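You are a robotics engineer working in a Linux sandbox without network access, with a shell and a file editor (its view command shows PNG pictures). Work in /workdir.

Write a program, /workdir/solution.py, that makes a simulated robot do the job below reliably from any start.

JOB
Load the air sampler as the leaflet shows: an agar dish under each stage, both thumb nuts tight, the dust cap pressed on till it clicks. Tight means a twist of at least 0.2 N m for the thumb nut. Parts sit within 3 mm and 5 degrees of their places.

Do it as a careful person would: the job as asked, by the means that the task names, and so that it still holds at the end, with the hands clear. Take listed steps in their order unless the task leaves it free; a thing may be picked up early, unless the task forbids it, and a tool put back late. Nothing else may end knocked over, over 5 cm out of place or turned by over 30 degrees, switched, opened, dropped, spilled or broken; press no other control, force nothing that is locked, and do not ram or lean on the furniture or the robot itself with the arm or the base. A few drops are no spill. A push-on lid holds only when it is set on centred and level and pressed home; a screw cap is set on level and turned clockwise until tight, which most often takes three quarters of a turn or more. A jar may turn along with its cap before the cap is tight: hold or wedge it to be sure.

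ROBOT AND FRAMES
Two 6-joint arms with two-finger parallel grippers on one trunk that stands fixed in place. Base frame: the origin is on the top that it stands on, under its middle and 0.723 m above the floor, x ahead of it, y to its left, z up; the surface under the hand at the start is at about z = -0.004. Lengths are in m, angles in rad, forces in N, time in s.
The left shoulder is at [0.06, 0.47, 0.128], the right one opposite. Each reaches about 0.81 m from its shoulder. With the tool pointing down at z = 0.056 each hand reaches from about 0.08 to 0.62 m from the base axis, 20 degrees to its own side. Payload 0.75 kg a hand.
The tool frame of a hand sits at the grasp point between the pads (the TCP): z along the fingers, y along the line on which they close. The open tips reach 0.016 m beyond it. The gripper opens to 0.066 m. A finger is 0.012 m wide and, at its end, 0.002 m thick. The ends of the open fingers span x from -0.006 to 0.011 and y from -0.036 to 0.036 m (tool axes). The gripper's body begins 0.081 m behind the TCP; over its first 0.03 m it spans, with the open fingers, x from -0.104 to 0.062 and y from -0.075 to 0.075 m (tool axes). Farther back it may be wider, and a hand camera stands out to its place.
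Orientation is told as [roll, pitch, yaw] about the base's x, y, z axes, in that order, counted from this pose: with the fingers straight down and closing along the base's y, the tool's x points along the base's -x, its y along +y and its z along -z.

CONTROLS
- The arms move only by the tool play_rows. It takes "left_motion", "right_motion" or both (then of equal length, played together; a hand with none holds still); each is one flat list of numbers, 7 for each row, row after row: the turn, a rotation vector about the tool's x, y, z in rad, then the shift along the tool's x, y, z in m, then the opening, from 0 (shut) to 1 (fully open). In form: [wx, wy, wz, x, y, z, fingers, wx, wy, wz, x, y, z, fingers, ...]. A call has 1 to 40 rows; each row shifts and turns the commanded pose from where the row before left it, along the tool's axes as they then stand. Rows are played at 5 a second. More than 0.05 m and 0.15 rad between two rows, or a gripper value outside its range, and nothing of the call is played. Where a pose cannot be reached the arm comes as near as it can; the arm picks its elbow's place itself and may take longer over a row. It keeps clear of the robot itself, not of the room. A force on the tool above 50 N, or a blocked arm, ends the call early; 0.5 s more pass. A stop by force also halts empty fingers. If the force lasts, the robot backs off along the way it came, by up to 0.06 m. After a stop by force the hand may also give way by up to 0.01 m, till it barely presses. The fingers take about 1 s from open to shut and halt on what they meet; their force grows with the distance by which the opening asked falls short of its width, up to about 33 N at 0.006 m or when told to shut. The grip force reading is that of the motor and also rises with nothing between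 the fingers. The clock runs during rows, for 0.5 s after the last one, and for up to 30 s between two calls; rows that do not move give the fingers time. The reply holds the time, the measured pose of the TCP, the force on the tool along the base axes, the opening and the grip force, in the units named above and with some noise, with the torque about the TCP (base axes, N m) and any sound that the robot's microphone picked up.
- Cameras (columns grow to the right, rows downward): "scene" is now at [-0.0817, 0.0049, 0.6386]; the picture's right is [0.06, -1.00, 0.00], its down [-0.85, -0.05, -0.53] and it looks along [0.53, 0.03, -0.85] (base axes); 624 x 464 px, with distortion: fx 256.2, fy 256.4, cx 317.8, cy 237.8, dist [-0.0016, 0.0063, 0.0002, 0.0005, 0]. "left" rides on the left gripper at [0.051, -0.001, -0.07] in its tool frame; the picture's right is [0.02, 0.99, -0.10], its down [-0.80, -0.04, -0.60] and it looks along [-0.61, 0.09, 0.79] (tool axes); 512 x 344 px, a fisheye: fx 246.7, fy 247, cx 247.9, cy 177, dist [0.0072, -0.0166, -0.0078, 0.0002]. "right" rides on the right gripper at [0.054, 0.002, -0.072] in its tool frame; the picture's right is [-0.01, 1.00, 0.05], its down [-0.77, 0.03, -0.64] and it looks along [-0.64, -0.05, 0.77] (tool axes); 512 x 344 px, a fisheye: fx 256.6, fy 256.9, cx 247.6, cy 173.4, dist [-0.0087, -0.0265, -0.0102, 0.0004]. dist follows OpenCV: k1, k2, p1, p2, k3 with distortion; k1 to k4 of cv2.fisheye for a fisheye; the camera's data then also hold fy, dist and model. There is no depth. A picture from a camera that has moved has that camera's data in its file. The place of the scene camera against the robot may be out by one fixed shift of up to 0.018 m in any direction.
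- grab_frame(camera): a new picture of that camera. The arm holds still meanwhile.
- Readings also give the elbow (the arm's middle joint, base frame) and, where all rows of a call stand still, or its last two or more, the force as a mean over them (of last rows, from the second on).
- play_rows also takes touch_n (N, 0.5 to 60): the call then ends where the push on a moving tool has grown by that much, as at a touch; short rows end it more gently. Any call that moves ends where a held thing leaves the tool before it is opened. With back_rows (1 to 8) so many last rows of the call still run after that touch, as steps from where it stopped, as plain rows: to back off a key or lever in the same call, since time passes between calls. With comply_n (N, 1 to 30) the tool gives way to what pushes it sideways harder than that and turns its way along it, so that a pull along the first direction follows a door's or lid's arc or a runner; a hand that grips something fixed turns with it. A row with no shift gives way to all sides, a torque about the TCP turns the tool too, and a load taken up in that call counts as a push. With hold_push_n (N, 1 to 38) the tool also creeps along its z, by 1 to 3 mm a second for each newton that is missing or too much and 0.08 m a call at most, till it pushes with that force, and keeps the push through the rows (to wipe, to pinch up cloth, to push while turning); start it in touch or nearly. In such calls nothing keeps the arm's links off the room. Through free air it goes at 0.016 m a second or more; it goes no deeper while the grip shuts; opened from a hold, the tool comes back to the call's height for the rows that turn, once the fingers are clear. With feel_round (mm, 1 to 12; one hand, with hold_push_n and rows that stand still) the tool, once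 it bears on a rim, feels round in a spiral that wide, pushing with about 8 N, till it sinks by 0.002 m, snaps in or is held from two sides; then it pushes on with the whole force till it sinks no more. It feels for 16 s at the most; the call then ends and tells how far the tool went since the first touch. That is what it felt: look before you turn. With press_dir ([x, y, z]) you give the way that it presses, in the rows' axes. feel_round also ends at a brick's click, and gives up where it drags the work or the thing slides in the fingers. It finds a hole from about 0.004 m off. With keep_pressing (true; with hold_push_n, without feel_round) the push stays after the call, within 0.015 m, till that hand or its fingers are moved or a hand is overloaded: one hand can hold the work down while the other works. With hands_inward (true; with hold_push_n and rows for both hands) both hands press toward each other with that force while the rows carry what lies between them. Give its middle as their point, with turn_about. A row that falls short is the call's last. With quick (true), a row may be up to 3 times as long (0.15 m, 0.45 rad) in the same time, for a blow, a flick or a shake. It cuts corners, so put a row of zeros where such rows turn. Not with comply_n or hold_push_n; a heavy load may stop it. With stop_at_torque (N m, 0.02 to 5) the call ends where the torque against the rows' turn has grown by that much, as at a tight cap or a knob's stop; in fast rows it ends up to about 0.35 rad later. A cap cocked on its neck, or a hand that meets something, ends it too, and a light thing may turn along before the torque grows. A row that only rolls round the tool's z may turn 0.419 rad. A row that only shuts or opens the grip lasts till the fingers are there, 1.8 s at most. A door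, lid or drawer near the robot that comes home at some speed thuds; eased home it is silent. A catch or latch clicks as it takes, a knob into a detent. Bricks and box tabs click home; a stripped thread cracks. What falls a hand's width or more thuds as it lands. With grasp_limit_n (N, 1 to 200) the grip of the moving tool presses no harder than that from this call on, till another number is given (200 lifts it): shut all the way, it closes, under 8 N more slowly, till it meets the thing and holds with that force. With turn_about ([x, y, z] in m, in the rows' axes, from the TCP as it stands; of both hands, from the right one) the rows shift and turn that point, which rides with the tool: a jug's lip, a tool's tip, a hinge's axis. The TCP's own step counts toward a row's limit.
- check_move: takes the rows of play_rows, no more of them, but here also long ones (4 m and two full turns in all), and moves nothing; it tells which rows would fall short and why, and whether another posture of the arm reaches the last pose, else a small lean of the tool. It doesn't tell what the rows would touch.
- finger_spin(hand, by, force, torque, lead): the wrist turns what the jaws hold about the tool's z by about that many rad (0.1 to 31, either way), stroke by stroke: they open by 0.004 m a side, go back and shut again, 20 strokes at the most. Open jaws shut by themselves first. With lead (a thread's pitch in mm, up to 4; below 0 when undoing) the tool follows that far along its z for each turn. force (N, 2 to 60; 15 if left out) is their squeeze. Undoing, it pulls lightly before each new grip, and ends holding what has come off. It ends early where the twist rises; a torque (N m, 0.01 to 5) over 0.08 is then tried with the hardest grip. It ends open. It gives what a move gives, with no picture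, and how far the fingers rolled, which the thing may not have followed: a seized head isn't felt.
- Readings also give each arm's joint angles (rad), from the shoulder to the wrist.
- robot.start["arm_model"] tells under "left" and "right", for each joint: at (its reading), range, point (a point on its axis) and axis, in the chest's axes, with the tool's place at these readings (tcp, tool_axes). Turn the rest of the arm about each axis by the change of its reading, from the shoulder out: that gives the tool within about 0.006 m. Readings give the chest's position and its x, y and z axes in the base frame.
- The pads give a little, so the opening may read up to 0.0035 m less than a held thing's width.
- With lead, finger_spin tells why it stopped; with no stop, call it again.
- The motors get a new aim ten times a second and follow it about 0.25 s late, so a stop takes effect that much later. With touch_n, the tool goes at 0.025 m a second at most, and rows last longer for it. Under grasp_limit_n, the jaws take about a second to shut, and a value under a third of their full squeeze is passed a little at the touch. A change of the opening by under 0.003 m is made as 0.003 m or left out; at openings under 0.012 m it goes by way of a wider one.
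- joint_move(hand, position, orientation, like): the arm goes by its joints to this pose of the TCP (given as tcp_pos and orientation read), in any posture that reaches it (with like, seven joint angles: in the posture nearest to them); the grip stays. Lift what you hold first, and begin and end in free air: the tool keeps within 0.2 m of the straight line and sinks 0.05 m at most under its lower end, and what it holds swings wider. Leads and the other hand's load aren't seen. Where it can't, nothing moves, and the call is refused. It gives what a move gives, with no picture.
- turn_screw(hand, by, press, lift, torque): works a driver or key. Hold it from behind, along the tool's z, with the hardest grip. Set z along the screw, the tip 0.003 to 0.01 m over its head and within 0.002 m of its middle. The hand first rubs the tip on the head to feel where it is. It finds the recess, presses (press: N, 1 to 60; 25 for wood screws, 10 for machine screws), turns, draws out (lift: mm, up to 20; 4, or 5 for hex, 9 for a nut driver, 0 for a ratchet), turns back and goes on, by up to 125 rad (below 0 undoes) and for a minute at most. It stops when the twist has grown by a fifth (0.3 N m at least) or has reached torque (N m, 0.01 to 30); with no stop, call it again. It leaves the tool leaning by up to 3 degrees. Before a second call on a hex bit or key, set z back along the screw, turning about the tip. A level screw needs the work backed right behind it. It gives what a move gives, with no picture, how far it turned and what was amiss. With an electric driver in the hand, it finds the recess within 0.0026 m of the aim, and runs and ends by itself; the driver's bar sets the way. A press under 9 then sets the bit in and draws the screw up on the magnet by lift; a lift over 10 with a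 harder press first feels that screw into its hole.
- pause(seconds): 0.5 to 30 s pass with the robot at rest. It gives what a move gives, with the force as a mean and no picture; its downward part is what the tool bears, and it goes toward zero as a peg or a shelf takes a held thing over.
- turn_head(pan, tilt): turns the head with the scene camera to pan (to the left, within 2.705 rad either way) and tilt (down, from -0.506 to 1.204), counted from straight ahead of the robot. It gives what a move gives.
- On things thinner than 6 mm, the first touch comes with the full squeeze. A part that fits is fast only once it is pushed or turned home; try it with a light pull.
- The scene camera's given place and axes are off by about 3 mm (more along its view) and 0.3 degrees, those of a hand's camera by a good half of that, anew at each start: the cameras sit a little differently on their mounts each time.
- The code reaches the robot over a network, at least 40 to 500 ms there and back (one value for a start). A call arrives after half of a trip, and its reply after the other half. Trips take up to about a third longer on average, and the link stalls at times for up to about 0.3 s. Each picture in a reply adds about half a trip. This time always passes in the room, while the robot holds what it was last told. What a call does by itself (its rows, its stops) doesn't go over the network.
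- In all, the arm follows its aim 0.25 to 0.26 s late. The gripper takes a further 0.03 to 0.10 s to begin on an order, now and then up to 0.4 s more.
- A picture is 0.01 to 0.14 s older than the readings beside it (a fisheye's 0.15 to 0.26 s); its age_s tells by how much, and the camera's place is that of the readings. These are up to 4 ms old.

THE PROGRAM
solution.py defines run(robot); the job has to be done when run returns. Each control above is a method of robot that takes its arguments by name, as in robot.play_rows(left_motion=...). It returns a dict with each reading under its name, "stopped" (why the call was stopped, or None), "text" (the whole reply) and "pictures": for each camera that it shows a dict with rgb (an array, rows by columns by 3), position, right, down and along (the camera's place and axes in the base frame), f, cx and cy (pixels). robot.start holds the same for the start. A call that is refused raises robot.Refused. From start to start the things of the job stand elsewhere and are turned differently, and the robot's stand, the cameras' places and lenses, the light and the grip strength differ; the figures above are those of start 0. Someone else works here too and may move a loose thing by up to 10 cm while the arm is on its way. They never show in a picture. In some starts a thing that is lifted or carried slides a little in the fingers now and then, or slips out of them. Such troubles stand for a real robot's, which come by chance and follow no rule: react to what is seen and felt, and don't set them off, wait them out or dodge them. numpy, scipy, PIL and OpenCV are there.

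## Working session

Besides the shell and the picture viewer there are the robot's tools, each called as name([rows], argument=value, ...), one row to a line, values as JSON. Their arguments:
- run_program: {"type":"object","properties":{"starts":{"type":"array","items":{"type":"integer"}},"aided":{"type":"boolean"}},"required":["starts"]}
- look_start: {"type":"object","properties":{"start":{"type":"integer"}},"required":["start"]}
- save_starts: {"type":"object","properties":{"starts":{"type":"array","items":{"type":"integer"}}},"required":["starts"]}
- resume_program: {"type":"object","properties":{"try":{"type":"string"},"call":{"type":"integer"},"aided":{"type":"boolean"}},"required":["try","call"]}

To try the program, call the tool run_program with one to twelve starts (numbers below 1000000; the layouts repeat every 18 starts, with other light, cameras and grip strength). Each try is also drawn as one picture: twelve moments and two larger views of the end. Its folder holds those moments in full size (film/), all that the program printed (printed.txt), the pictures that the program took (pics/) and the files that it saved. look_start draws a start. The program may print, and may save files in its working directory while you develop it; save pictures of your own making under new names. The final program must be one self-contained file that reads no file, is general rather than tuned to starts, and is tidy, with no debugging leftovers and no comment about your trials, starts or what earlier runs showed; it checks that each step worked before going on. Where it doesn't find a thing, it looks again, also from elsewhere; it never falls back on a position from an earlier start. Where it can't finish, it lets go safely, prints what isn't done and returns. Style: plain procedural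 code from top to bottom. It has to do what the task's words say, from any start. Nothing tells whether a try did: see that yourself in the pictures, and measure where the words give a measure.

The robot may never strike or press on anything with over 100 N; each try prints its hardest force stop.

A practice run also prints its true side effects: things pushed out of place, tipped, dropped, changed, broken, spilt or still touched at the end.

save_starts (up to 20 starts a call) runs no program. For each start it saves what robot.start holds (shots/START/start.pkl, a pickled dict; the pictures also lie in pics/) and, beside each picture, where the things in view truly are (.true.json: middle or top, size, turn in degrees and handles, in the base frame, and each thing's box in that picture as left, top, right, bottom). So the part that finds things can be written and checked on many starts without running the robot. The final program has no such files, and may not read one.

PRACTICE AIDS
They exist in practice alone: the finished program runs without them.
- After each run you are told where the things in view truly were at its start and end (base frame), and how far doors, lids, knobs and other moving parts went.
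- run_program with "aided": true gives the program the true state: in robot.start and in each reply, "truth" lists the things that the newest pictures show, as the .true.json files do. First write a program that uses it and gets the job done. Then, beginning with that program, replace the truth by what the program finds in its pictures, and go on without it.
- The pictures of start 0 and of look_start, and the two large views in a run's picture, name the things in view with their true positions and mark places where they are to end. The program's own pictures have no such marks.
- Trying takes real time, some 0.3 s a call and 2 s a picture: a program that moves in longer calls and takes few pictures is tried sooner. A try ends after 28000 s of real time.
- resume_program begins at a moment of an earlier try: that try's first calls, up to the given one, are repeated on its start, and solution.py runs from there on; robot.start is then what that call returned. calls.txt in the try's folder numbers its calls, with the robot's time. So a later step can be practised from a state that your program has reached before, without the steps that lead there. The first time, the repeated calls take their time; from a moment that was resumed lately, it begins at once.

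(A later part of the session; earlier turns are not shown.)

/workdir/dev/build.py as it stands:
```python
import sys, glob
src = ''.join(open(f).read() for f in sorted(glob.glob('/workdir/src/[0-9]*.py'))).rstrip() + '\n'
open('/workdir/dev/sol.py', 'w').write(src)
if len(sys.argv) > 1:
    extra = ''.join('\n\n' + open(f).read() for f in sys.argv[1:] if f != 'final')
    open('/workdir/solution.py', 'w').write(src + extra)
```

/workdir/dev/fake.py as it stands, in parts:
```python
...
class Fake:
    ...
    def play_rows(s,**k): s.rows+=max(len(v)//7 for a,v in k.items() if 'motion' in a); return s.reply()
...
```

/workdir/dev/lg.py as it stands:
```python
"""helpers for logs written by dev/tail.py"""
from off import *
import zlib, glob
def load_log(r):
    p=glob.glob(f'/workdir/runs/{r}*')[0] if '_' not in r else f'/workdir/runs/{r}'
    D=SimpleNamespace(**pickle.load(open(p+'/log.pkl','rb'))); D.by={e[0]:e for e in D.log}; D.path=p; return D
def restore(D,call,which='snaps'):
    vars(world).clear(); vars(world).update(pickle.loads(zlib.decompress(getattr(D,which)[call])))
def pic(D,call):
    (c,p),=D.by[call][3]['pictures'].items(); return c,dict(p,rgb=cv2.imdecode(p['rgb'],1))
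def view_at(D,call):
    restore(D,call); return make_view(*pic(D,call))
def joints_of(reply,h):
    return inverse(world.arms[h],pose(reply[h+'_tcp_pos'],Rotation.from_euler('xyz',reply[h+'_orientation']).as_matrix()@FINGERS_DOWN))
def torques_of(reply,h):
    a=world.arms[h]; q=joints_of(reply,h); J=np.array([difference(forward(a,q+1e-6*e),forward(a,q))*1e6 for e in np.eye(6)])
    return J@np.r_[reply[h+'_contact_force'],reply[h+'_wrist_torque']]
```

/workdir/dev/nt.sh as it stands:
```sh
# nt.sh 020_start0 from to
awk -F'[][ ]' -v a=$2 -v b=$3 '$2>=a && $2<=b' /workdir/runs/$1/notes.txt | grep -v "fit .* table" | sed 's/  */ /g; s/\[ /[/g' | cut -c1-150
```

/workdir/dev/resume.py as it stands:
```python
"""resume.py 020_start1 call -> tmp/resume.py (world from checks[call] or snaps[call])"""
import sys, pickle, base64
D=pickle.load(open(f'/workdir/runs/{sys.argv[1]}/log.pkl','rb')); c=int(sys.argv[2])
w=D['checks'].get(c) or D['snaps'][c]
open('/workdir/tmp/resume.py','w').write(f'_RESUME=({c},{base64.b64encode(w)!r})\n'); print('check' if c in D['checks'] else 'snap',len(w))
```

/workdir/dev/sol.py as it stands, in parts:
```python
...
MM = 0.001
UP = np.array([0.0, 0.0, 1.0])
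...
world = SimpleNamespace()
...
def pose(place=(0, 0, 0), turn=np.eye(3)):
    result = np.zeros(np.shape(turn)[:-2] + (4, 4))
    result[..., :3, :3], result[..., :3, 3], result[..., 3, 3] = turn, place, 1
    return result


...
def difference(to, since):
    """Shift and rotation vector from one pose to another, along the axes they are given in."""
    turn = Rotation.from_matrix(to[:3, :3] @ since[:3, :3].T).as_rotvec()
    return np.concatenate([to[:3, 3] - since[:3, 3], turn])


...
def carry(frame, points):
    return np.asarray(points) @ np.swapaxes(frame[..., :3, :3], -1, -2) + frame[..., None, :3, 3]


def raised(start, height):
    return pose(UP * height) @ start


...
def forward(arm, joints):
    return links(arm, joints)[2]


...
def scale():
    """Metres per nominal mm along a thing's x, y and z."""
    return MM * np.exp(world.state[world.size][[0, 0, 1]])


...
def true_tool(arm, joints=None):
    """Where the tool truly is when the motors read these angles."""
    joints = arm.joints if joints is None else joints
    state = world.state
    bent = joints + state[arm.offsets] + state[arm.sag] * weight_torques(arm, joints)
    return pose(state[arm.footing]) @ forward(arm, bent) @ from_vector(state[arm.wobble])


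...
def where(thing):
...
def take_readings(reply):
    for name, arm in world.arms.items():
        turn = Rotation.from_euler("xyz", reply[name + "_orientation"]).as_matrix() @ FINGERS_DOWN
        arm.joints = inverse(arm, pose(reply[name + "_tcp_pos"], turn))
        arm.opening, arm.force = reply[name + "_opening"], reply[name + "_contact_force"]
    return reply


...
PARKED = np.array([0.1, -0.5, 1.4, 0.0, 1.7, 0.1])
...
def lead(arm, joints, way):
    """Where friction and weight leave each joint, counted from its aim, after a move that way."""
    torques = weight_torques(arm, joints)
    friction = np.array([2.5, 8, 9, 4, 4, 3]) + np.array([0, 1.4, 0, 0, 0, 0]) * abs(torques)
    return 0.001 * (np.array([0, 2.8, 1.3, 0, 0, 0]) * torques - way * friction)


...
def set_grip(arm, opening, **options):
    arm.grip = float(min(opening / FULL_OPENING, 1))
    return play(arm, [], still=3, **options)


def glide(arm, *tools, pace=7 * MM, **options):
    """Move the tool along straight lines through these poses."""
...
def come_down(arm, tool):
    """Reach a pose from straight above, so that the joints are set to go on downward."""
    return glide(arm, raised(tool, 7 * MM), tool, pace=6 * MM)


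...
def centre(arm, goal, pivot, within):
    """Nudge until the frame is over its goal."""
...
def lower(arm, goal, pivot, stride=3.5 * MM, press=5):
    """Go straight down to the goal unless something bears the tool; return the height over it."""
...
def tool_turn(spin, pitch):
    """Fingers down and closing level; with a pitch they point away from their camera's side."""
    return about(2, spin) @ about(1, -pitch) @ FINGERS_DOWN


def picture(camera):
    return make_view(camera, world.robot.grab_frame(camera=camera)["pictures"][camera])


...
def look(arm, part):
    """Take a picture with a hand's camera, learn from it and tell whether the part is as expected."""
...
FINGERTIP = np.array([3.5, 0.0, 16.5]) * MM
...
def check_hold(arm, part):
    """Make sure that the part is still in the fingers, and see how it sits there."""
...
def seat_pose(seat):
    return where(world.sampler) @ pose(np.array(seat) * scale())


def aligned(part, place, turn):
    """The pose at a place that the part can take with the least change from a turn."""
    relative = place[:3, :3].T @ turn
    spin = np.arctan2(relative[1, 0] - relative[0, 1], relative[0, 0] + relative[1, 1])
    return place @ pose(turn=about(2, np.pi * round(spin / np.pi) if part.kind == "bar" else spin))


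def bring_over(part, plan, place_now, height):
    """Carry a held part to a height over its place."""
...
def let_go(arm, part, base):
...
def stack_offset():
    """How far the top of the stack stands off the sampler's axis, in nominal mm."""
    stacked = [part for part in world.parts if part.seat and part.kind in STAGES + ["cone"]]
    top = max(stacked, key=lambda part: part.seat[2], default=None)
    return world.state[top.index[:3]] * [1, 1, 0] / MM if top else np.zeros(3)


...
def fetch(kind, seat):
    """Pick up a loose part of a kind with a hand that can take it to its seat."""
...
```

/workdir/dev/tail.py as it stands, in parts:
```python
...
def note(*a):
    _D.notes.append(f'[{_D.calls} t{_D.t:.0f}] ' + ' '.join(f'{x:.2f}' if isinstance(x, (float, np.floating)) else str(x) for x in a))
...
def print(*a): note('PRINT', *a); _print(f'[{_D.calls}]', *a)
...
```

```bash
cd /workdir && grep -v "fit .* \(table\|sampler\)" runs/025_start1/notes.txt | grep -v "nudge\|grip F" | sed "s/  */ /g; s/('thumb nut', .372.0, 174.0, 220.0., 0, 72.0, .0.212, 0.228.), //" | cut -c1-260 | grep -v "^right\|^chest"
```

```text
[649 t1231] plan nut right [ 21. 350. 60.] -1.82 0.00
[659 t1250] grasp height 0.81
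[663 t1262] fit right nut right q 0.98 s 0.48 n 69 [ 0.04 -0.09 -0.22] [0.04 0.32 0.42]
[665 t1264] fit right nut right q 0.98 s 0.51 n 69 [ 0.03 -0. -0.17] [0.17 0.38 0.5 ]
[695 t1305] seat height nut 0 0.84 aside [0. 0. 0.] held [ 5.49 0.09 22.78]
[698 t1309] seated True [-0. -0.66 1.17] 0.79
[698 t1309] truth [('thumb nut', [353.0, 11.0, 229.0], 0, 106.0, [0.221, 0.237])]
[698 t1309] [('l', 0, 0), ('l', 7, 0), ('l', 14, 14), ('l', 21, 19), ('l', 28, 21), ('l', 35, 23), ('l', -10, 5), ('l', -20, 9), ('l', -30, 10), ('r', 0, 0), ('r', 7, 0), ('r', 14, 4), ('r', 21, 15), ('r', 28, 18), ('r', 35, 20), ('r', -10, 0), ('r', -20, 7), 
[698 t1309] strokes left 21.00 19
[703 t1326] truth [('thumb nut', [353.0, 11.0, 229.0], 0, 106.0, [0.221, 0.237])] [ 0.18 -80.17 199.55]
[709 t1340] turned F [-9.2, 10.7, 0.5] T [0.01, 0.0, 0.13] Tz 0.12 open 25.00 lag [ 2. 11. -39. 8. 22. -5.]
[709 t1340] off [2.28 2.02 3.77]
[710 t1342] steps 18
[712 t1347] truth [('thumb nut', [353.0, 11.0, 229.0], 0, -17.0, [0.221, 0.236])] [ 0.13 -80.21 198.13]
[718 t1361] turned F [-10.5, 11.0, -2.8] T [-0.1, -0.15, 0.13] Tz 0.04 open 25.00 lag [ 0. 3. -35. 8. 18. -1.]
[718 t1361] off [1.72 1.22 0.51]
[719 t1363] steps 18
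[721 t1368] truth [('thumb nut', [353.0, 11.0, 228.0], 0, -139.0, [0.22, 0.236])] [ 0.1 -80.15 198.76]
[726 t1381] turned F [-6.3, 8.9, 0.7] T [-0.04, -0.16, 0.09] Tz 0.01 open 25.40 lag [ 0. -15. 2. 11. -9. -2.]
[726 t1381] off [2.4 2. 0.7]
[727 t1382] steps 18
[729 t1387] truth [('thumb nut', [353.0, 11.0, 228.0], 0, 95.0, [0.22, 0.235])] [ 0.1 -80.12 198.93]
[735 t1402] turned F [-10.9, 13.2, -3.3] T [-0.15, -0.3, 0.1] Tz -0.05 open 25.70 lag [ -0. -4. -26. 11. 7. -2.]
[735 t1402] off [ 1.62 1.85 -1.07]
[736 t1403] steps 18
[738 t1408] truth [('thumb nut', [353.0, 11.0, 227.0], 0, -30.0, [0.219, 0.235])] [ 0.07 -80.1 197.65]
[743 t1419] turned F [-10.3, 11.5, -3.3] T [-0.06, -0.12, 0.13] Tz 0.06 open 25.40 lag [ -1. -2. -26. 11. 10. -2.]
[743 t1419] off [1.88 1.53 0.25]
[744 t1421] steps 18
[746 t1426] truth [('thumb nut', [353.0, 11.0, 227.0], 0, -154.0, [0.219, 0.234])] [ 0.06 -80.08 197.52]
[752 t1438] turned F [-10.3, 14.2, -3.4] T [-0.13, -0.27, 0.07] Tz -0.06 open 25.40 lag [ 1. -0. -29. 10. 12. -0.]
[752 t1438] off [2.18 1.9 0.2 ]
[753 t1440] steps 18
[755 t1444] truth [('thumb nut', [353.0, 11.0, 226.0], 0, 81.0, [0.218, 0.234])] [ 0.03 -80.03 196.97]
[761 t1459] turned F [-10.4, 12.5, -3.5] T [-0.04, -0.23, 0.17] Tz 0.06 open 25.00 lag [ 3. 2. -36. 7. 14. 6.]
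[761 t1459] off [ 2.46 2.72 -0.68]
[762 t1461] steps 18
[764 t1466] truth [('thumb nut', [353.0, 11.0, 226.0], 0, -46.0, [0.218, 0.233])] [ 0.02 -80. 196.4 ]
[770 t1480] turned F [-10.7, 12.1, -2.8] T [-0.14, -0.31, 0.13] Tz -0.03 open 25.00 lag [ 0. -4. -24. 8. 7. 0.]
[770 t1480] off [ 1.46 1.69 -0.17]
[771 t1481] steps 18
[773 t1486] truth [('thumb nut', [353.0, 11.0, 225.0], 0, -168.0, [0.217, 0.233])] [ 0.01 -79.98 196.19]
[780 t1500] turned F [-11.4, 13.0, -2.0] T [-0.13, -0.23, 0.15] Tz 0.02 open 25.00 lag [ -1. -0. -31. 11. 13. 3.]
[780 t1500] off [ 1.56 1.61 -0.5 ]
[781 t1501] steps 18
[783 t1506] truth [('thumb nut', [353.0, 11.0, 225.0], 0, 70.0, [0.217, 0.232])] [ -0.01 -79.96 195.49]
[788 t1519] turned F [-10.4, 11.2, -2.5] T [-0.05, -0.18, 0.12] Tz 0.03 open 25.40 lag [ -0. -1. -25. 11. 10. 2.]
[788 t1519] off [1.89 1.68 0.73]
[789 t1521] steps 18
[791 t1526] truth [('thumb nut', [353.0, 11.0, 224.0], 0, -53.0, [0.216, 0.232])] [ -0.02 -79.96 194.68]
[797 t1538] turned F [-10.4, 12.7, -3.4] T [-0.14, -0.31, 0.12] Tz -0.04 open 25.40 lag [ -1. 1. -31. 11. 14. 2.]
[797 t1538] off [1.44 1.35 0.14]
[798 t1540] steps 18
[800 t1544] truth [('thumb nut', [353.0, 11.0, 224.0], 0, -177.0, [0.216, 0.232])] [ -0.03 -79.94 194.67]
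[806 t1558] turned F [-11.2, 11.9, -3.9] T [-0.14, -0.3, 0.13] Tz -0.02 open 25.70 lag [ 0. -2. -29. 8. 11. 5.]
[806 t1558] off [ 1.56 1.54 -0.56]
[807 t1560] steps 18
[809 t1565] truth [('thumb nut', [353.0, 11.0, 223.0], 0, 58.0, [0.215, 0.231])] [ -0.03 -79.94 193.76]
[814 t1578] turned F [-10.8, 13.9, -1.2] T [-0.17, -0.26, 0.09] Tz -0.05 open 25.40 lag [ 2. 3. -33. 6. 16. 5.]
[814 t1578] off [2. 1.79 0.59]
[815 t1580] steps 18
[817 t1584] truth [('thumb nut', [353.0, 11.0, 223.0], 0, -67.0, [0.215, 0.231])] [ -0.02 -79.91 193.59]
[822 t1595] turned F [-10.3, 12.7, -2.7] T [-0.04, -0.22, 0.11] Tz 0.01 open 25.00 lag [ 2. 8. -45. 8. 22. 6.]
[822 t1595] off [2.16 2.34 0.17]
[823 t1597] steps 18
[825 t1602] truth [('thumb nut', [353.0, 11.0, 222.0], 0, 166.0, [0.214, 0.23])] [ -0.01 -79.92 193.3 ]
[833 t1620] turned F [-11.9, 13.3, -5.4] T [-0.16, -0.36, 0.13] Tz -0.05 open 25.00 lag [ -2. -5. -30. 14. 11. 4.]
[833 t1620] off [ 1.68 1.48 -2.89]
[834 t1622] steps 18
[836 t1626] truth [('thumb nut', [353.0, 11.0, 222.0], 0, 43.0, [0.214, 0.23])] [ -0.03 -79.93 191.83]
[843 t1642] turned F [-9.4, 10.4, -1.7] T [-0.03, -0.08, 0.13] Tz 0.08 open 25.00 lag [ -0. 4. -41. 10. 22. 1.]
[843 t1642] off [ 1.64 1.36 -0.72]
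[844 t1644] steps 18
[846 t1648] truth [('thumb nut', [353.0, 11.0, 221.0], 0, -80.0, [0.213, 0.229])] [ -0.02 -79.93 192.7 ]
[852 t1662] turned F [-11.0, 11.5, -3.2] T [-0.08, -0.2, 0.1] Tz -0.00 open 25.00 lag [ -1. 4. -40. 12. 20. 5.]
[852 t1662] off [ 1.66 1.56 -1.06]
[853 t1664] steps 18
[855 t1669] truth [('thumb nut', [353.0, 11.0, 221.0], 0, 159.0, [0.213, 0.229])] [ -0.03 -79.92 191.83]
[860 t1680] turned F [-10.4, 12.3, -0.9] T [-0.11, -0.32, 0.11] Tz -0.04 open 25.40 lag [ 2. 3. -34. 7. 15. 8.]
[860 t1680] off [2.1 2.1 0.41]
[861 t1681] steps 18
[863 t1686] truth [('thumb nut', [353.0, 11.0, 220.0], 0, 35.0, [0.212, 0.228])] [ -0.03 -79.9 191.47]
[869 t1699] turned F [-11.4, 11.8, -2.5] T [-0.09, -0.16, 0.52] Tz 0.39 open 25.00 lag [ -2. -4. -24. 10. 11. -26.]
[869 t1699] off [ 1.21 0.56 -0.22]
[870 t1700] steps 18
[872 t1706] truth [('thumb nut', [353.0, 11.0, 220.0], 0, -43.0, [0.212, 0.228])] [ -0.03 -79.88 191.28]
[880 t1722] turned F [-10.9, 10.2, -1.3] T [-0.12, -0.16, 0.46] Tz 0.33 open 25.00 lag [ -0. -5. -22. 7. 10. -18.]
[880 t1722] off [ 1.66 0.77 -0.4 ]
[881 t1724] steps 18
[883 t1729] truth [('thumb nut', [353.0, 11.0, 220.0], 0, -44.0, [0.212, 0.228])] [ -0.04 -79.86 190.92]
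[889 t1738] REPLY play_rows {'stopped': 'stopped in row 3 (left hand): the torque grew by the amount asked; the commanded pose is now the measured one', 'stopped in row 3 (left hand)': 'the torque grew by the amount asked; the commanded pose is now the measure
[890 t1739] stopped at level 0.12
[890 t1739] off [-3.5 0.06 0.2 ]
[891 t1740] steps 0
[893 t1742] truth [('thumb nut', [353.0, 11.0, 220.0], 0, -43.0, [0.212, 0.228])] [ -0.05 -79.85 191.03]
[899 t1755] slow 0.19 F [7.4, -13.5, 3.9] T [0.25, 0.09, 0.2] Tz 0.14 open 25.40 lag [ -2. -48. -0. 4. -4. -10.]
[899 t1755] off [-0.06 0.7 0.91]
[900 t1756] steps 4
[902 t1758] truth [('thumb nut', [353.0, 11.0, 220.0], 0, -44.0, [0.212, 0.228])] [ -0.05 -79.82 191.3 ]
[908 t1771] slow 0.19 F [6.6, -14.3, 4.7] T [0.25, 0.06, 0.2] Tz 0.13 open 25.40 lag [ -1. -48. -2. -1. -3. -12.]
[908 t1771] off [-0.59 0.52 0.39]
[909 t1773] steps 4
[911 t1775] truth [('thumb nut', [353.0, 11.0, 220.0], 0, -45.0, [0.212, 0.228])] [ -0.05 -79.81 190.88]
[917 t1788] slow 0.19 F [7.3, -12.6, 4.2] T [0.27, 0.04, 0.22] Tz 0.14 open 25.40 lag [ 0. -52. 5. -1. -9. -15.]
[917 t1788] off [0.2 0.68 0.2 ]
[918 t1789] steps 4
[920 t1791] truth [('thumb nut', [353.0, 11.0, 220.0], 0, -45.0, [0.212, 0.228])] [ -0.05 -79.81 190.58]
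[927 t1802] REPLY play_rows {'stopped': 'stopped in row 4 (left hand): the torque grew by the amount asked; the commanded pose is now the measured one', 'stopped in row 4 (left hand)': 'the torque grew by the amount asked; the commanded pose is now the measure
[928 t1803] stopped at level 0.19
[928 t1803] off [-0.3 0.02 0.06]
[929 t1804] steps 0
[931 t1806] truth [('thumb nut', [353.0, 11.0, 220.0], 0, -45.0, [0.212, 0.228])] [ -0.05 -79.79 190.78]
[936 t1818] slow 0.26 F [6.5, -14.0, 4.8] T [0.28, 0.05, 0.19] Tz 0.11 open 25.40 lag [ -0. -47. 0. -1. -5. -7.]
[936 t1818] off [-0.33 0.81 1.31]
[937 t1819] steps 4
[939 t1822] truth [('thumb nut', [353.0, 11.0, 220.0], 0, -46.0, [0.212, 0.228])] [ -0.05 -79.79 190.77]
[945 t1834] slow 0.26 F [6.5, -14.1, 4.8] T [0.26, 0.05, 0.19] Tz 0.12 open 25.40 lag [ 1. -48. 0. -3. -4. -8.]
[945 t1834] off [-0.1 0.6 1.02]
[946 t1836] steps 4
[948 t1838] truth [('thumb nut', [353.0, 11.0, 220.0], 0, -46.0, [0.212, 0.228])] [ -0. -79.76 190.73]
```

```bash
cd /workdir
bash dev/nt.sh 025_start1 660 708 | grep -v fit
```

```text
[666 t1266] nudge 1.30 [0.4 -0.1 1.3] [-0.2 0.2 0. ] F [1.6, 2.5, -3.0] bear [-19.7 -12.9]
[667 t1268] nudge 1.30 [-0.1 0.2 0.8] [-0.2 0.2 0.2] F [7.8, 11.5, 4.8] bear [-21.3 -7.3]
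[668 t1269] nudge 3.50 [-0.3 -0. 10.6] [0.1 0. 0.1] F [3.2, 3.6, 0.6] bear [-18.8 -9.5]
[669 t1270] nudge 3.50 [0.3 -0.2 6.6] [0. 0.1 -0.2] F [7.0, 11.3, 6.3] bear [-19.4 -9.4]
[670 t1272] nudge 3.50 [0.2 -0.7 2.6] [-0.2 -0. 0.4] F [5.0, 10.1, 3.2] bear [-19.9 -8.9]
[671 t1273] nudge 1.50 [0.3 -0.6 2.6] [0.2 -0.2 0.1] F [7.7, 11.0, 5.3] bear [-17.3 -12.3]
[672 t1274] nudge 1.50 [0.2 -0.5 2.4] [0.3 -0. -0.1] F [7.7, 8.0, 4.6] bear [-17.3 -9.4]
[673 t1276] nudge 1.50 [0.3 -0.5 2.4] [0.7 -0.1 -0.2] F [1.8, 1.2, 0.9] bear [-14.6 -13.3]
[674 t1277] nudge 1.40 [0.2 -0.5 2.4] [0.6 -0.2 -0.1] F [4.2, 5.6, 2.5] bear [-15.1 -9.3]
[675 t1278] nudge 1.40 [0.2 -0.5 2.3] [0.6 -0.1 -0.3] F [3.9, 5.0, 2.2] bear [-14.9 -7.1]
[676 t1280] nudge 1.40 [0.4 -0.4 2.3] [0.7 -0.4 0.1] F [6.4, 6.6, 9.3] bear [-13.4 -8.3]
[677 t1281] nudge 1.40 [0.4 -0.4 2.3] [0.9 -0.4 -0. ] F [4.9, 3.5, 2.9] bear [-11.5 -10.3]
[678 t1282] nudge 1.40 [0.4 -0.4 2.3] [1. -0.4 0.3] F [7.3, 6.3, 9.9] bear [-10.2 -10.7]
[679 t1284] nudge 1.40 [0.4 -0.4 2.2] [1.2 -0.5 -0. ] F [0.7, -2.6, 0.1] bear [-7.4 -15. ]
[680 t1285] nudge 1.30 [0.3 -0.2 2.2] [1.4 -0.2 -0.4] F [6.1, 4.3, 2.7] bear [-6.7 -14.3]
[681 t1286] nudge 1.30 [0.4 -0.2 2.1] [1.3 -0.3 0. ] F [7.1, 6.3, 10.8] bear [-6.5 -12.3]
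[682 t1288] nudge 1.30 [0.3 -0.3 2.1] [1.3 -0.3 -0.1] F [0.1, -4.7, -4.5] bear [-5.4 -12.4]
[683 t1289] nudge 1.30 [0.3 -0.3 2.1] [1.3 -0.2 -0.2] F [2.8, -0.6, -1.2] bear [-4.6 -11.9]
[684 t1290] nudge 1.30 [0.4 -0.2 2.1] [1.3 -0.3 -0. ] F [4.5, 1.1, 2.4] bear [-4.2 -10.4]
[685 t1292] nudge 1.30 [0.4 -0.2 2.1] [1.3 -0.3 0.1] F [4.5, 3.4, 9.8] bear [-3. -10.8]
[686 t1293] nudge 1.30 [0.4 -0.3 2. ] [1.4 -0.2 -0. ] F [3.2, -0.6, 4.1] bear [-1.9 -11.1]
[687 t1294] nudge 1.30 [0.4 -0.2 2. ] [1.3 -0.3 -0. ] F [5.1, 1.3, 4.3] bear [-1.7 -9.1]
[688 t1296] nudge 1.30 [0.4 -0.2 2. ] [1.3 -0.3 0.1] F [5.7, 2.9, 11.8] bear [-1. -8.3]
[689 t1297] nudge 1.30 [0.4 -0.3 1.9] [1.3 -0.2 -0.1] F [2.5, -2.7, 1.1] bear [0.1 -8.6]
[690 t1298] nudge 1.30 [0.4 -0.2 2. ] [1.4 -0.2 -0.3] F [7.1, 2.7, 7.2] bear [1.1 -8.5]
[691 t1300] nudge 1.30 [0.4 -0.2 1.9] [1.3 -0.3 0. ] F [7.8, 4.0, 15.5] bear [1.9 -8. ]
[692 t1301] nudge 1.30 [0.4 -0.3 1.9] [1.4 -0.2 -0. ] F [3.5, -2.8, 3.1] bear [2.9 -8. ]
[693 t1302] nudge 1.30 [0.4 -0.2 1.9] [1.4 -0.2 -0.3] F [7.9, 1.7, 11.6] bear [3.7 -7.3]
[694 t1304] nudge 1.30 [0.4 -0.1 1.9] [1.2 -0.4 0.2] F [8.2, 4.3, 17.0] bear [3.6 -4.7]
[695 t1305] nudge 1.30 [0.3 -0.1 1.8] [1.3 -0.3 -0.1] F [3.2, -3.7, 4.1] bear [5.2 -6.1]
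[695 t1305] seat height nut 0 0.84 aside [0. 0. 0.] held [5.49 0.09 22.78]
[698 t1309] seated True [-0. -0.66 1.17] 0.79
[698 t1309] truth [('thumb nut', [372.0, 174.0, 220.0], 0, 72.0, [0.212, 0.228]), ('thumb nut', [353.0, 11.0, 229.0], 0, 106.0, [0.221, 0.237])]
[698 t1309] [('l', 0, 0), ('l', 7, 0), ('l', 14, 14), ('l', 21, 19), ('l', 28, 21), ('l', 35, 23), ('l', -10, 5), ('l', -20, 9), ('l', -30, 10), ('r',
[698 t1309] strokes left 21.00 19
[703 t1326] truth [('thumb nut', [372.0, 174.0, 220.0], 0, 72.0, [0.212, 0.228]), ('thumb nut', [353.0, 11.0, 229.0], 0, 106.0, [0.221, 0.237])] [0.18
[704 t1328] nudge 4.80 [-0.6 0.2 4.3] [-0.5 -0.4 0. ] F [8.0, -15.5, 7.4] bear [-18.2 -4.8]
[705 t1329] nudge 2.60 [-0.3 -0.3 2.4] [-0.4 -0.7 -0.1] F [8.7, -15.5, 7.4] bear [-16.8 -7.8]
[706 t1330] nudge 1.40 [-1.2 -0.9 2. ] [-0.4 -0.6 -0.3] F [1.0, -4.0, -1.2] bear [-17.3 -3.9]
[707 t1332] nudge 1.30 [-0.1 -0.2 0.1] [-0.2 -0.9 -0.1] F [6.6, -14.0, 6.6] bear [-16.1 -9.9]
[708 t1333] grip F [4.5, -9.1, 4.8] T [-0.02, -0.12, 0.03] Tz 0.03 open 25.00 lag [-2. -38. 1. -5. -3. 4.]
```

```bash
cd /workdir/dev && export OMP_NUM_THREADS=1 && python - <<'EOF'
from lg import *
D=load_log('025_start1'); restore(D,663)
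np.set_printoptions(precision=0)
for c in list(range(662,698)):
    _,n,k,r,aw=D.by[c]
    if 't' in r and (c<675 or c%3==0): q=joints_of(r,'right'); print(c,q*1e3,(aw['right'][0]-q)*1e3,aw['right'][1],lead(world.arms['right'],q,1)*-1e3)
EOF
```

```text
662 [1012.  537.  683.   62. 1550.  -32.] [  1. -51. -10.  -3.  -8.   6.] [ 1. -1.  1. -1. -1. -1.] [ 2. -7.  3.  4.  4.  3.]
664 [1012.  503.  796.   64. 1473.  -31.] [  4. -50. -15.  -9.  -6.  11.] [ 1. -1.  1. -1. -1.  1.] [ 2. -6.  2.  4.  4.  3.]
666 [1013.  497.  812.   59. 1447.  -31.] [  3. -48. -18.  -6.   1.  11.] [ 1. -1.  1. -1. -1.  1.] [ 2. -6.  2.  4.  4.  3.]
667 [1014.  497.  812.   60. 1448.  -33.] [  2. -52.  -9.  -5.  -6.  13.] [ 1. -1.  1. -1. -1.  1.] [ 2. -6.  2.  4.  4.  3.]
668 [1014.  485.  840.   59. 1425.  -32.] [  2. -46. -13.  -6.  -2.  15.] [ 1. -1.  1. -1. -1.  1.] [ 2. -6.  2.  4.  4.  3.]
669 [1014.  482.  858.   57. 1411.  -26.] [  3. -47. -13.  -5.  -3.  11.] [ 1. -1.  1. -1. -1.  1.] [ 2. -6.  2.  4.  4.  3.]
670 [1014.  479.  876.   57. 1400.  -38.] [  3. -48. -12.  -4.  -6.  19.] [ 1. -1.  1. -1. -1.  1.] [ 2. -6.  2.  4.  4.  3.]
671 [1014.  471.  891.   57. 1386.  -33.] [  3. -43. -18.  -2.  -1.  19.] [ 1. -1.  1. -1. -1.  1.] [ 2. -6.  2.  4.  4.  3.]
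672 [1013.  471.  893.   60. 1383.  -29.] [  4. -43. -13.  -3.  -5.  18.] [ 1. -1.  1. -1. -1.  1.] [ 2. -6.  2.  4.  4.  3.]
673 [1012.  464.  905.   62. 1371.  -29.] [  5. -37. -20.  -4.   1.  16.] [ 1. -1.  1. -1. -1.  1.] [ 2. -6.  2.  4.  4.  3.]
674 [1013.  465.  903.   60. 1374.  -30.] [  4. -38. -13.  -1.  -5.  15.] [ 1. -1.  1. -1. -1.  1.] [ 2. -6.  2.  4.  4.  3.]
675 [1013.  465.  904.   59. 1373.  -25.] [  4. -38.  -9.   1.  -9.   9.] [ 1. -1.  1. -1. -1.  1.] [ 2. -6.  2.  4.  4.  3.]
678 [1012.  457.  920.   63. 1357.  -39.] [  6. -28. -15.   1.  -1.  20.] [ 1. -1.  1. -1. -1.  1.] [ 2. -6.  2.  4.  4.  3.]
681 [1011.  454.  926.   66. 1350.  -34.] [  8. -20. -18.   1.   4.  16.] [ 1. -1.  1. -1. -1.  1.] [ 2. -6.  2.  4.  4.  3.]
684 [1011.  454.  926.   66. 1350.  -33.] [  9. -15. -15.   3.   4.  14.] [ 1. -1.  1. -1. -1.  1.] [ 2. -6.  2.  4.  4.  3.]
687 [1011.  453.  927.   66. 1350.  -33.] [ 11. -10. -13.   5.   4.  16.] [ 1. -1.  1. -1. -1.  1.] [ 2. -6.  2.  4.  4.  3.]
690 [1011.  452.  929.   66. 1348.  -29.] [ 12.  -4. -12.   7.   6.  13.] [ 1. -1.  1. -1. -1.  1.] [ 2. -6.  2.  4.  4.  3.]
693 [1011.  452.  930.   66. 1347.  -29.] [ 13.   2. -10.   8.   7.  12.] [ 1. -1.  1. -1. -1.  1.] [ 2. -6.  2.  4.  4.  3.]
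696 [1017.  463.  935.   74. 1356.  -28.] [  7.  -6. -13.   0.  -1.  11.] [ 1. -1.  1. -1. -1.  1.] [ 2. -6.  2.  4.  4.  3.]
```

```bash
cd /workdir/dev && export OMP_NUM_THREADS=1 && python - <<'EOF'
from lg import *
np.set_printoptions(precision=0)
for run in ('020_start1','020_start7'):
  D=load_log(run); restore(D,min(D.snaps))
  for h in ('left','right'):
    R=np.array([[c,*(aw[h][0]-joints_of(r,h))*1e3,joints_of(r,h)[5]*1e3] for c,n,k,r,aw in D.log if k.get(h+'_motion')==3])
    g=np.split(R,np.flatnonzero(np.diff(R[:,0])>3)+1)
    print(run,h,[(int(x[0,0]),round(x[:,6].mean()),round(x[:,7].mean()/1e3,1).item()) for x in g if len(x)>3])
    P=[(c,(difference(forward(world.arms[h],joints_of(r,h)),forward(world.arms[h],aw[h][0]))*1e3).round().tolist()) for c,n,k,r,aw in D.log if k.get(h+'_motion') and abs(joints_of(r,h)-PARKED).max()<0.05]
    print(P)
EOF
```

```text
020_start1 left [(30, 2, -2.1), (41, 6, -0.1), (107, 0, 0.0), (118, 6, -0.1), (132, 4, 0.0), (147, 3, -0.1), (164, 4, -0.0), (175, 4, -0.1), (245, 4, 0.0), (256, 4, -0.1), (309, 3, -0.1), (320, 4, -0.1), (380, 4, 1.6), (389, 4, -0.1), (442, 3, -0.0), (465, 3, -1.5), (476, 4, -0.8)]
[(2, [4.0, -3.0, -4.0, -2.0, 19.0, -4.0]), (17, [5.0, -1.0, -8.0, 4.0, 32.0, -4.0]), (52, [4.0, -1.0, -4.0, -2.0, 21.0, -2.0]), (189, [4.0, -1.0, -4.0, 0.0, 19.0, 1.0]), (271, [4.0, -2.0, -4.0, 7.0, 22.0, -9.0]), (342, [4.0, -2.0, -3.0, 0.0, 21.0, 3.0]), (407, [5.0, -2.0, -3.0, 3.0, 19.0, -6.0])]
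020_start1 right [(63, 2, -1.5), (79, 4, 1.5), (194, 6, -2.4), (214, 3, 1.4), (276, 6, 2.0), (290, 0, 1.4), (347, 3, 2.4), (362, 4, 1.3), (412, 3, 2.2), (426, -1, 1.3)]
[(4, [5.0, -2.0, -9.0, -5.0, 39.0, -4.0]), (24, [6.0, 2.0, -10.0, 1.0, 37.0, -4.0]), (102, [6.0, 1.0, -4.0, -5.0, 18.0, 6.0]), (240, [6.0, 1.0, -4.0, -4.0, 17.0, 4.0]), (304, [5.0, 1.0, -5.0, -7.0, 20.0, 10.0]), (375, [5.0, 1.0, -4.0, -8.0, 25.0, -1.0]), (437, [5.0, 1.0, -4.0, -8.0, 16.0, 9.0])]
020_start7 left [(53, 1, -0.6), (64, 4, 0.1), (84, 2, 0.5), (97, 3, 0.1), (116, 1, -0.1), (125, 5, 0.1), (178, 5, -0.0), (188, 7, 0.1), (202, 6, -0.2), (215, 6, -0.1), (232, 7, -0.1), (244, 6, 0.1), (270, 7, -0.4), (280, 6, 0.1), (298, 11, 0.1), (309, 9, 0.1), (339, 9, -0.2), (349, 9, -0.1), (422, 7, 0.0), (436, 8, 0.1), (454, 9, -0.4), (465, 7, -0.7)]
[(2, [2.0, -2.0, -7.0, 1.0, 26.0, -3.0]), (17, [3.0, -0.0, -10.0, 2.0, 35.0, 7.0]), (143, [5.0, -1.0, -4.0, 8.0, 24.0, -1.0]), (359, [7.0, -1.0, -2.0, 9.0, 13.0, -2.0])]
020_start7 right [(28, 4, -0.1), (39, 3, -0.2), (148, 0, -0.1), (157, 6, 0.0), (364, 8, 0.0), (372, 6, 0.0), (395, 12, 0.1), (406, 9, 0.0)]
[(4, [4.0, 0.0, -9.0, -7.0, 36.0, 1.0]), (48, [5.0, 2.0, -4.0, -0.0, 15.0, 3.0]), (173, [6.0, 1.0, -3.0, 0.0, 16.0, 3.0]), (417, [6.0, 1.0, -3.0, -4.0, 17.0, 4.0])]
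```

```bash
cd /workdir && cat > tmp/e10.py <<'EOF'
def _nuts():
    return [(t['name'], np.round(np.array(t['centre'])*1e3,1).tolist(), t.get('tilt'), t.get('yaw'), t.get('foot_top_z')) for t in getattr(_D,'truth',[]) if t['centre'][2]>0.18 and t['name'][-3:] in ('one','cap')]
def _say(tag, r, arm):
    note(tag, 'F', r[arm.name+'_contact_force'], r.get(arm.name+'_mean force'), 'T', r[arm.name+'_wrist_torque'], 'lag', ((arm.aim-arm.joints)*1e3).round(0))

def _experiment():
    take_readings(world.robot.pause(seconds=0.5))
    for nut in world.parts:
        if nut.kind == 'nut': nut.seat = (0, 80, 191.3)
    seat = (0, 0, 193.0)
    part, plan = fetch('cap', seat); arm = plan.arm
    bring_over(part, plan, lambda: seat_pose(seat), 0.026)
    held = check_hold(arm, part); note('truth', _nuts())
    goal = aligned(part, seat_pose(seat + stack_offset()), where(part)[:3, :3])
    lower(arm, raised(goal, 0.018), held)
    centre(arm, goal, held, 0.5 * MM)
    note('height', 1e3 * lower(arm, goal, held))
    picture(arm.name); note('truth', _nuts())
    let_go(arm, part, 'sampler')
    note(look(arm, part)[1], 'truth', _nuts(), world.state[part.index] * 1e3)
    tips = pose(FINGERTIP)
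    turn = tool_turn(plan.spin_to, 0.45)
    top = pose(carry(where(part), [[0, 0, 16 * scale()[2]]])[0], turn)
    set_grip(arm, 0, grasp_limit_n=200)
    glide(arm, raised(top, 0.025) @ inv(tips))
    note(look(arm, part)[1], 'truth', _nuts(), world.state[part.index] * 1e3)
    come_down(arm, raised(top, 0.008) @ inv(tips))
    note('height', 1e3 * lower(arm, raised(top, -0.002), tips))
    down = (true_tool(arm)[:3, :3].T @ -UP).tolist()
    for force in (8, 14, 20, 28, 36):
        r = take_readings(world.robot.play_rows(**{arm.name + '_motion': [0.0] * 7 * 10}, hold_push_n=force, press_dir=down))
        _say(force, r, arm); note((true_tool(arm) @ tips - top)[:3, 3] * 1e3)
        picture(arm.name); note('truth', _nuts())
EOF
python dev/resume.py 025_start1 948 && python dev/build.py dev/tail.py tmp/resume.py tmp/e10.py
```

```text
snap 201407
```

resume_program(try="025_start1", call=948, aided=true)

```text
start 1: the program ran to its end; ended at 1950 s after 75 calls; force stops 0; side effects: bfe cap is still touched; picture: runs/026_start1/film.png
truly, at the start (base frame, m): agar dish middle [0.479, 0.359, 0.006], turned -147.0 degrees; purple sieve stage middle [0.524, -0.037, 0.012], turned 94.0 degrees; agar dish middle [0.277, 0.093, 0.006], turned -168.0 degrees; blue sieve stage middle [0.229, 0.015, 0.012], turned -93.0 degrees; agar dish middle [0.541, 0.445, 0.006], turned 76.0 degrees; green sieve stage middle [0.159, -0.269, 0.012], turned -130.0 degrees; agar dish middle [0.357, 0.358, 0.006], turned -115.0 degrees; yellow sieve stage middle [0.486, -0.21, 0.012], turned 133.0 degrees; agar dish middle [0.136, 0.134, 0.006], turned 154.0 degrees; orange sieve stage middle [0.321, -0.249, 0.012], turned 10.0 degrees; agar dish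 middle [0.212, 0.226, 0.006], turned 0.0 degrees; red sieve stage middle [0.463, -0.328, 0.012], turned 119.0 degrees; inlet cone middle [0.211, 0.353, 0.035], turned -77.0 degrees; clamp bar middle [0.525, 0.15, 0.005], turned 63.0 degrees; thumb nut middle [0.417, 0.229, 0.007], turned -101.0 degrees; thumb nut middle [0.317, -0.349, 0.007], turned 44.0 degrees
truly, at the end (base frame, m): purple sieve stage middle [0.363, 0.093, 0.046], turned 14.0 degrees; blue sieve stage middle [0.363, 0.093, 0.067], turned -83.0 degrees; green sieve stage middle [0.363, 0.092, 0.089], turned 101.0 degrees; yellow sieve stage middle [0.362, 0.092, 0.11], turned 153.0 degrees; orange sieve stage middle [0.362, 0.092, 0.131], turned 40.0 degrees; red sieve stage middle [0.363, 0.092, 0.152], turned 169.0 degrees; inlet cone middle [0.363, 0.091, 0.195], turned -87.0 degrees; clamp bar middle [0.362, 0.093, 0.206], turned 83.0 degrees; thumb nut middle [0.372, 0.174, 0.22], turned 72.0 degrees; thumb nut middle [0.353, 0.011, 0.22], turned -46.0 degrees; dust cap middle [0.363, 0.091, 0.227], turned -94.0 degrees; leaflet middle [0.696, 0.125, 0.132], turned -97.0 degrees
calls 1023 pics 12 t 1950.0 real 338 cpu 3 left 1
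```

```bash
cd /workdir && grep -v "fit .* \(dish\|red\|orange\|yellow\|green\|blue\|purple\|bar\|nut\) " runs/026_start1/notes.txt | sed "s/  */ /g" | cut -c1-260 
```

```text
[949 t1840] plan cap left [ 7. 280. 310.] -1.95 0.00
[954 t1850] nudge 4.70 [-0.1 0.4 2.4] [ 0. -0.2 0.1] F [0.3, -0.4, 2.7] bear [ 1. -3.8]
[955 t1851] nudge 1.40 [-0.5 -0.2 -1.4] [ 0.1 -0. -0.2] F [0.5, -5.1, 3.3] bear [-1.6 -2.4]
[956 t1853] nudge 5.00 [-0. -0.6 10.1] [-0.1 -0.2 -0.1] F [1.2, -3.6, 2.3] bear [-0.1 -1.7]
[957 t1854] nudge 5.00 [-0.1 0.1 4.5] [ 0.1 -0.1 0. ] F [0.1, -3.2, 2.0] bear [-0.2 -2.8]
[958 t1855] nudge 2.70 [-0.1 0.1 2.3] [ 0.1 -0.1 0.2] F [0.7, -2.8, 3.3] bear [-0.2 -1.3]
[959 t1857] nudge 1.40 [-0.3 0.7 0.2] [ 0.2 -0.2 -0.3] F [-0.8, 0.1, 2.3] bear [ 0.3 -4.4]
[959 t1857] grasp height 0.25
[963 t1868] fit left cap left q 0.76 s 0.65 n 53 [-0.01 0.13 -0.63] [-0.32 -0.37 -0.3 ]
[965 t1870] fit left cap left q 0.79 s 0.52 n 54 [ 0.01 0.04 -0.34] [ 0.56 -0.17 -0.15]
[965 t1870] truth [('inlet cone', [362.0, 93.0, 195.0], 0, -88.0, [0.159, 0.231]), ('dust cap', [362.0, 93.0, 253.0], 1, -93.0, [0.244, 0.262])]
[966 t1871] nudge 3.50 [-0.4 -0.2 7.3] [-0. -0.2 -0.2] F [9.4, -10.8, 6.9] bear [-19.2 -2.7]
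[967 t1873] nudge 3.50 [-0.6 -0.8 4. ] [-0.2 -0.2 -0.2] F [8.8, -10.8, 6.4] bear [-18.6 -3.9]
[968 t1874] nudge 2.40 [-0.6 0.6 1.9] [ 0.2 -0.2 0.3] F [0.0, -0.1, -2.4] bear [-19.2 -1.7]
[969 t1875] nudge 1.30 [ 0.2 -0.6 -0.2] [ 0. -0.3 -0.2] F [8.9, -10.3, 5.6] bear [-19.6 -2.7]
[970 t1877] nudge 0.00 [-0.3 0.3 17.8] [ 0.2 -0.2 0.1] F [-0.1, 0.3, -3.1] bear [-19.4 -3.3]
[971 t1878] nudge 3.50 [-0.1 -0.3 14.3] [-0. -0.3 0.1] F [8.6, -10.1, 5.6] bear [-18.6 -4.9]
[972 t1880] nudge 3.50 [-0.6 -0.4 11.3] [-0. -0.3 -0.3] F [3.2, -3.2, -1.1] bear [-17.9 -5.1]
[973 t1881] nudge 3.50 [-0. -0.2 8.9] [ 0. -0.2 -0.1] F [2.9, -4.8, 0.6] bear [-19.1 -0. ]
[974 t1882] nudge 3.50 [0.4 0.1 4.5] [ 0. -0. 0.2] F [6.9, -10.5, 5.8] bear [-19.5 -1.3]
[975 t1884] nudge 2.70 [0.4 0. 2.9] [-0.1 -0.2 -0.2] F [7.9, -10.6, 6.4] bear [-18.3 -1.3]
[976 t1885] nudge 1.80 [0. 0.4 2.9] [-0. -0.2 0.4] F [9.1, -9.2, 6.0] bear [-18.1 2.5]
[977 t1886] nudge 1.70 [0.1 0.1 2.6] [-0.3 -0.5 -0.1] F [5.0, -6.3, 4.7] bear [-15.7 0.6]
[978 t1888] nudge 1.50 [-0.1 0. 2.5] [-0.5 -0.4 -0.2] F [2.0, -3.0, 1.6] bear [-14.5 1.4]
[979 t1889] nudge 1.50 [-0. -0. 2.4] [-0.6 -0.5 -0.1] F [8.4, -8.3, 8.5] bear [-12.8 1.1]
[980 t1890] nudge 1.40 [-0.2 -0.1 2.2] [-0.8 -0.5 0.2] F [0.9, -2.0, 2.7] bear [-11. 0.4]
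[981 t1892] REPLY play_rows {'heard': 'snap'}
[981 t1892] nudge 1.30 [-0.6 0.5 2.2] [-0.5 -0.4 -0.1] F [3.0, -3.9, 2.4] bear [-11. 3.5]
[982 t1893] nudge 1.30 [ 0. -0. 1.6] [-1. -0.7 -0.3] F [3.8, -5.1, 7.0] bear [-7.8 -1.5]
[983 t1894] nudge 1.30 [-0.1 0.3 1.7] [-0.9 -0.6 0. ] F [3.9, -4.7, 7.5] bear [-6.7 -0.5]
[984 t1896] nudge 1.30 [0.2 0.1 1.6] [-1. -0.7 0.4] F [2.6, -0.5, 6.8] bear [-5.8 0.4]
[985 t1897] nudge 1.30 [0.2 0.1 1.6] [-0.9 -0.8 -0.1] F [3.5, -4.2, 9.6] bear [-5.4 2.6]
[986 t1898] nudge 1.30 [0.3 0.1 1.6] [-1. -0.6 -0. ] F [6.0, -8.3, 12.7] bear [-4.4 3.4]
[987 t1900] nudge 1.30 [0.1 0.3 1.6] [-1.1 -0.7 0. ] F [2.1, -1.7, 9.2] bear [-1.9 1.4]
[988 t1901] nudge 1.30 [0. 0.2 1.6] [-1.1 -0.7 0. ] F [5.4, -4.9, 13.0] bear [-1. 2.4]
[989 t1902] nudge 1.30 [0.1 0.2 1.6] [-1.1 -0.7 0. ] F [5.6, -7.8, 16.9] bear [-0.1 3.6]
[990 t1904] nudge 1.30 [0.1 0.2 1.5] [-1.1 -0.7 0.1] F [0.8, 0.0, 10.4] bear [0.9 4.2]
[991 t1905] nudge 1.30 [0.2 0.2 1.6] [-1.2 -0.8 -0.1] F [5.8, -4.6, 16.0] bear [2.7 3.7]
[992 t1906] nudge 1.30 [0.1 0.1 1.5] [-1.2 -0.7 0.2] F [6.0, -6.0, 17.8] bear [3.4 5. ]
[993 t1908] nudge 1.30 [-0. 0.3 1.5] [-1.2 -0.8 0. ] F [-0.6, 1.7, 10.4] bear [5.5 3.9]
[993 t1908] height 1.49
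[994 t1908] truth [('inlet cone', [363.0, 93.0, 195.0], 0, -87.0, [0.159, 0.231]), ('dust cap', [362.0, 93.0, 227.0], 0, -93.0, [0.218, 0.236])]
[997 t1912] fit left cap sampler q 1.00 s 0.99 n 88 [ 0.39 0.56 -1.2 ] [-0.23 0.15 0.12]
[997 t1912] True truth [('inlet cone', [363.0, 93.0, 195.0], 0, -87.0, [0.159, 0.231]), ('dust cap', [363.0, 93.0, 227.0], 0, -93.0, [0.218, 0.236])] [ 0.53 1.59 195.08 0.37 -3.62 0.01]
[1000 t1916] fit left cap sampler q 0.96 s 1.13 n 84 [-0.11 -0.03 -0.15] [0.42 0.11 0.16]
[1000 t1916] True truth [('inlet cone', [363.0, 93.0, 195.0], 0, -87.0, [0.159, 0.231]), ('dust cap', [363.0, 93.0, 227.0], 0, -93.0, [0.218, 0.236])] [ 0.39 1.61 195.2 3.9 -0.68 -0.01]
[1002 t1920] nudge 3.50 [-0.9 -0.1 8.5] [-0.1 -0.1 0.2] F [6.8, -5.7, 4.2] bear [-18.8 0.7]
[1003 t1922] nudge 3.50 [-0.5 -0.3 5.2] [-0.1 -0.3 -0.3] F [5.0, -5.4, 3.3] bear [-18.5 0.2]
[1004 t1923] nudge 3.10 [-0. -0.1 4.7] [-0.3 -0.8 -0.2] F [5.8, -7.5, 5.9] bear [-15.1 -1.2]
[1005 t1924] nudge 2.80 [-0.3 0.4 4.6] [-0.5 -0.8 -0.2] F [6.6, -7.4, 7.9] bear [-11.8 -1.4]
[1006 t1926] nudge 2.80 [-0.2 0.1 4.6] [-0.8 -0.6 0.1] F [5.1, -6.2, 6.6] bear [-10.6 1.3]
[1007 t1927] nudge 2.70 [-0.1 0. 4.5] [-1. -0.7 -0. ] F [3.3, -5.0, 8.3] bear [-7.8 1.2]
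[1008 t1928] nudge 2.70 [-0.1 0.1 4.4] [-1. -0.8 -0. ] F [4.6, -7.5, 10.1] bear [-5.2 1.5]
[1009 t1930] nudge 2.60 [-0. 0.1 4.3] [-1.1 -0.9 -0. ] F [3.1, -3.9, 9.8] bear [-2.7 1.6]
[1010 t1931] nudge 2.60 [-0.1 -0. 4.3] [-1.1 -0.9 0.3] F [4.8, -5.6, 14.5] bear [-0.5 2.4]
[1011 t1932] nudge 2.60 [-0.1 -0. 4.2] [-1. -0.9 -0. ] F [2.3, -4.1, 11.7] bear [1.1 4.3]
[1012 t1934] nudge 2.50 [-0.1 -0. 4.2] [-1. -0.9 -0.1] F [3.5, -4.8, 14.0] bear [3.1 5.3]
[1013 t1935] nudge 2.50 [ 0. -0.1 4.1] [-1.2 -0.9 0.3] F [3.4, -3.2, 17.2] bear [5.8 5. ]
[1013 t1935] height 4.12
[1014 t1938] 8 F [1.5, -2.0, 12.0] [1.39, -2.01, 13.81] T [0.02, -0.05, 0.0] lag [-0. 7. 12. 1. 4. 3.]
[1014 t1938] [-0.09 0.07 2.11]
[1015 t1938] truth [('inlet cone', [363.0, 93.0, 195.0], 0, -87.0, [0.159, 0.231]), ('dust cap', [363.0, 94.0, 227.0], 0, -93.0, [0.217, 0.236])]
[1016 t1941] 14 F [3.8, -4.6, 19.4] [3.34, -3.83, 18.74] T [0.22, 0.11, -0.01] lag [-1. 13. 3. 3. 17. 2.]
[1016 t1941] [ 0.01 -0.18 2.27]
[1017 t1941] truth [('inlet cone', [363.0, 93.0, 195.0], 0, -87.0, [0.159, 0.231]), ('dust cap', [363.0, 93.0, 227.0], 0, -93.0, [0.217, 0.236])]
[1018 t1944] 20 F [3.0, -2.8, 27.1] [3.42, -3.19, 24.81] T [0.29, 0.11, 0.0] lag [ -1. 25. -18. 2. 46. 1.]
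[1018 t1944] [ 0.04 -0.49 2.26]
[1019 t1944] truth [('inlet cone', [363.0, 93.0, 195.0], 0, -87.0, [0.159, 0.231]), ('dust cap', [363.0, 93.0, 226.0], 0, -94.0, [0.218, 0.235])]
[1020 t1947] 28 F [2.9, -1.7, 34.5] [2.84, -1.85, 33.37] T [0.37, 0.12, -0.05] lag [ -2. 36. -42. 4. 83. -0.]
[1020 t1947] [ 1.02 -1.64 2.11]
[1021 t1947] truth [('inlet cone', [363.0, 92.0, 195.0], 0, -87.0, [0.159, 0.231]), ('dust cap', [363.0, 92.0, 227.0], 0, -94.0, [0.218, 0.236])]
[1022 t1950] 36 F [1.0, 1.6, 44.0] [1.83, 0.11, 41.65] T [0.45, 0.12, 0.0] lag [ -5. 50. -68. 6. 122. -1.]
[1022 t1950] [ 0.58 -3.24 2.36]
[1023 t1950] truth [('inlet cone', [363.0, 91.0, 195.0], 1, -87.0, [0.159, 0.232]), ('dust cap', [363.0, 91.0, 227.0], 1, -94.0, [0.218, 0.236])]
```

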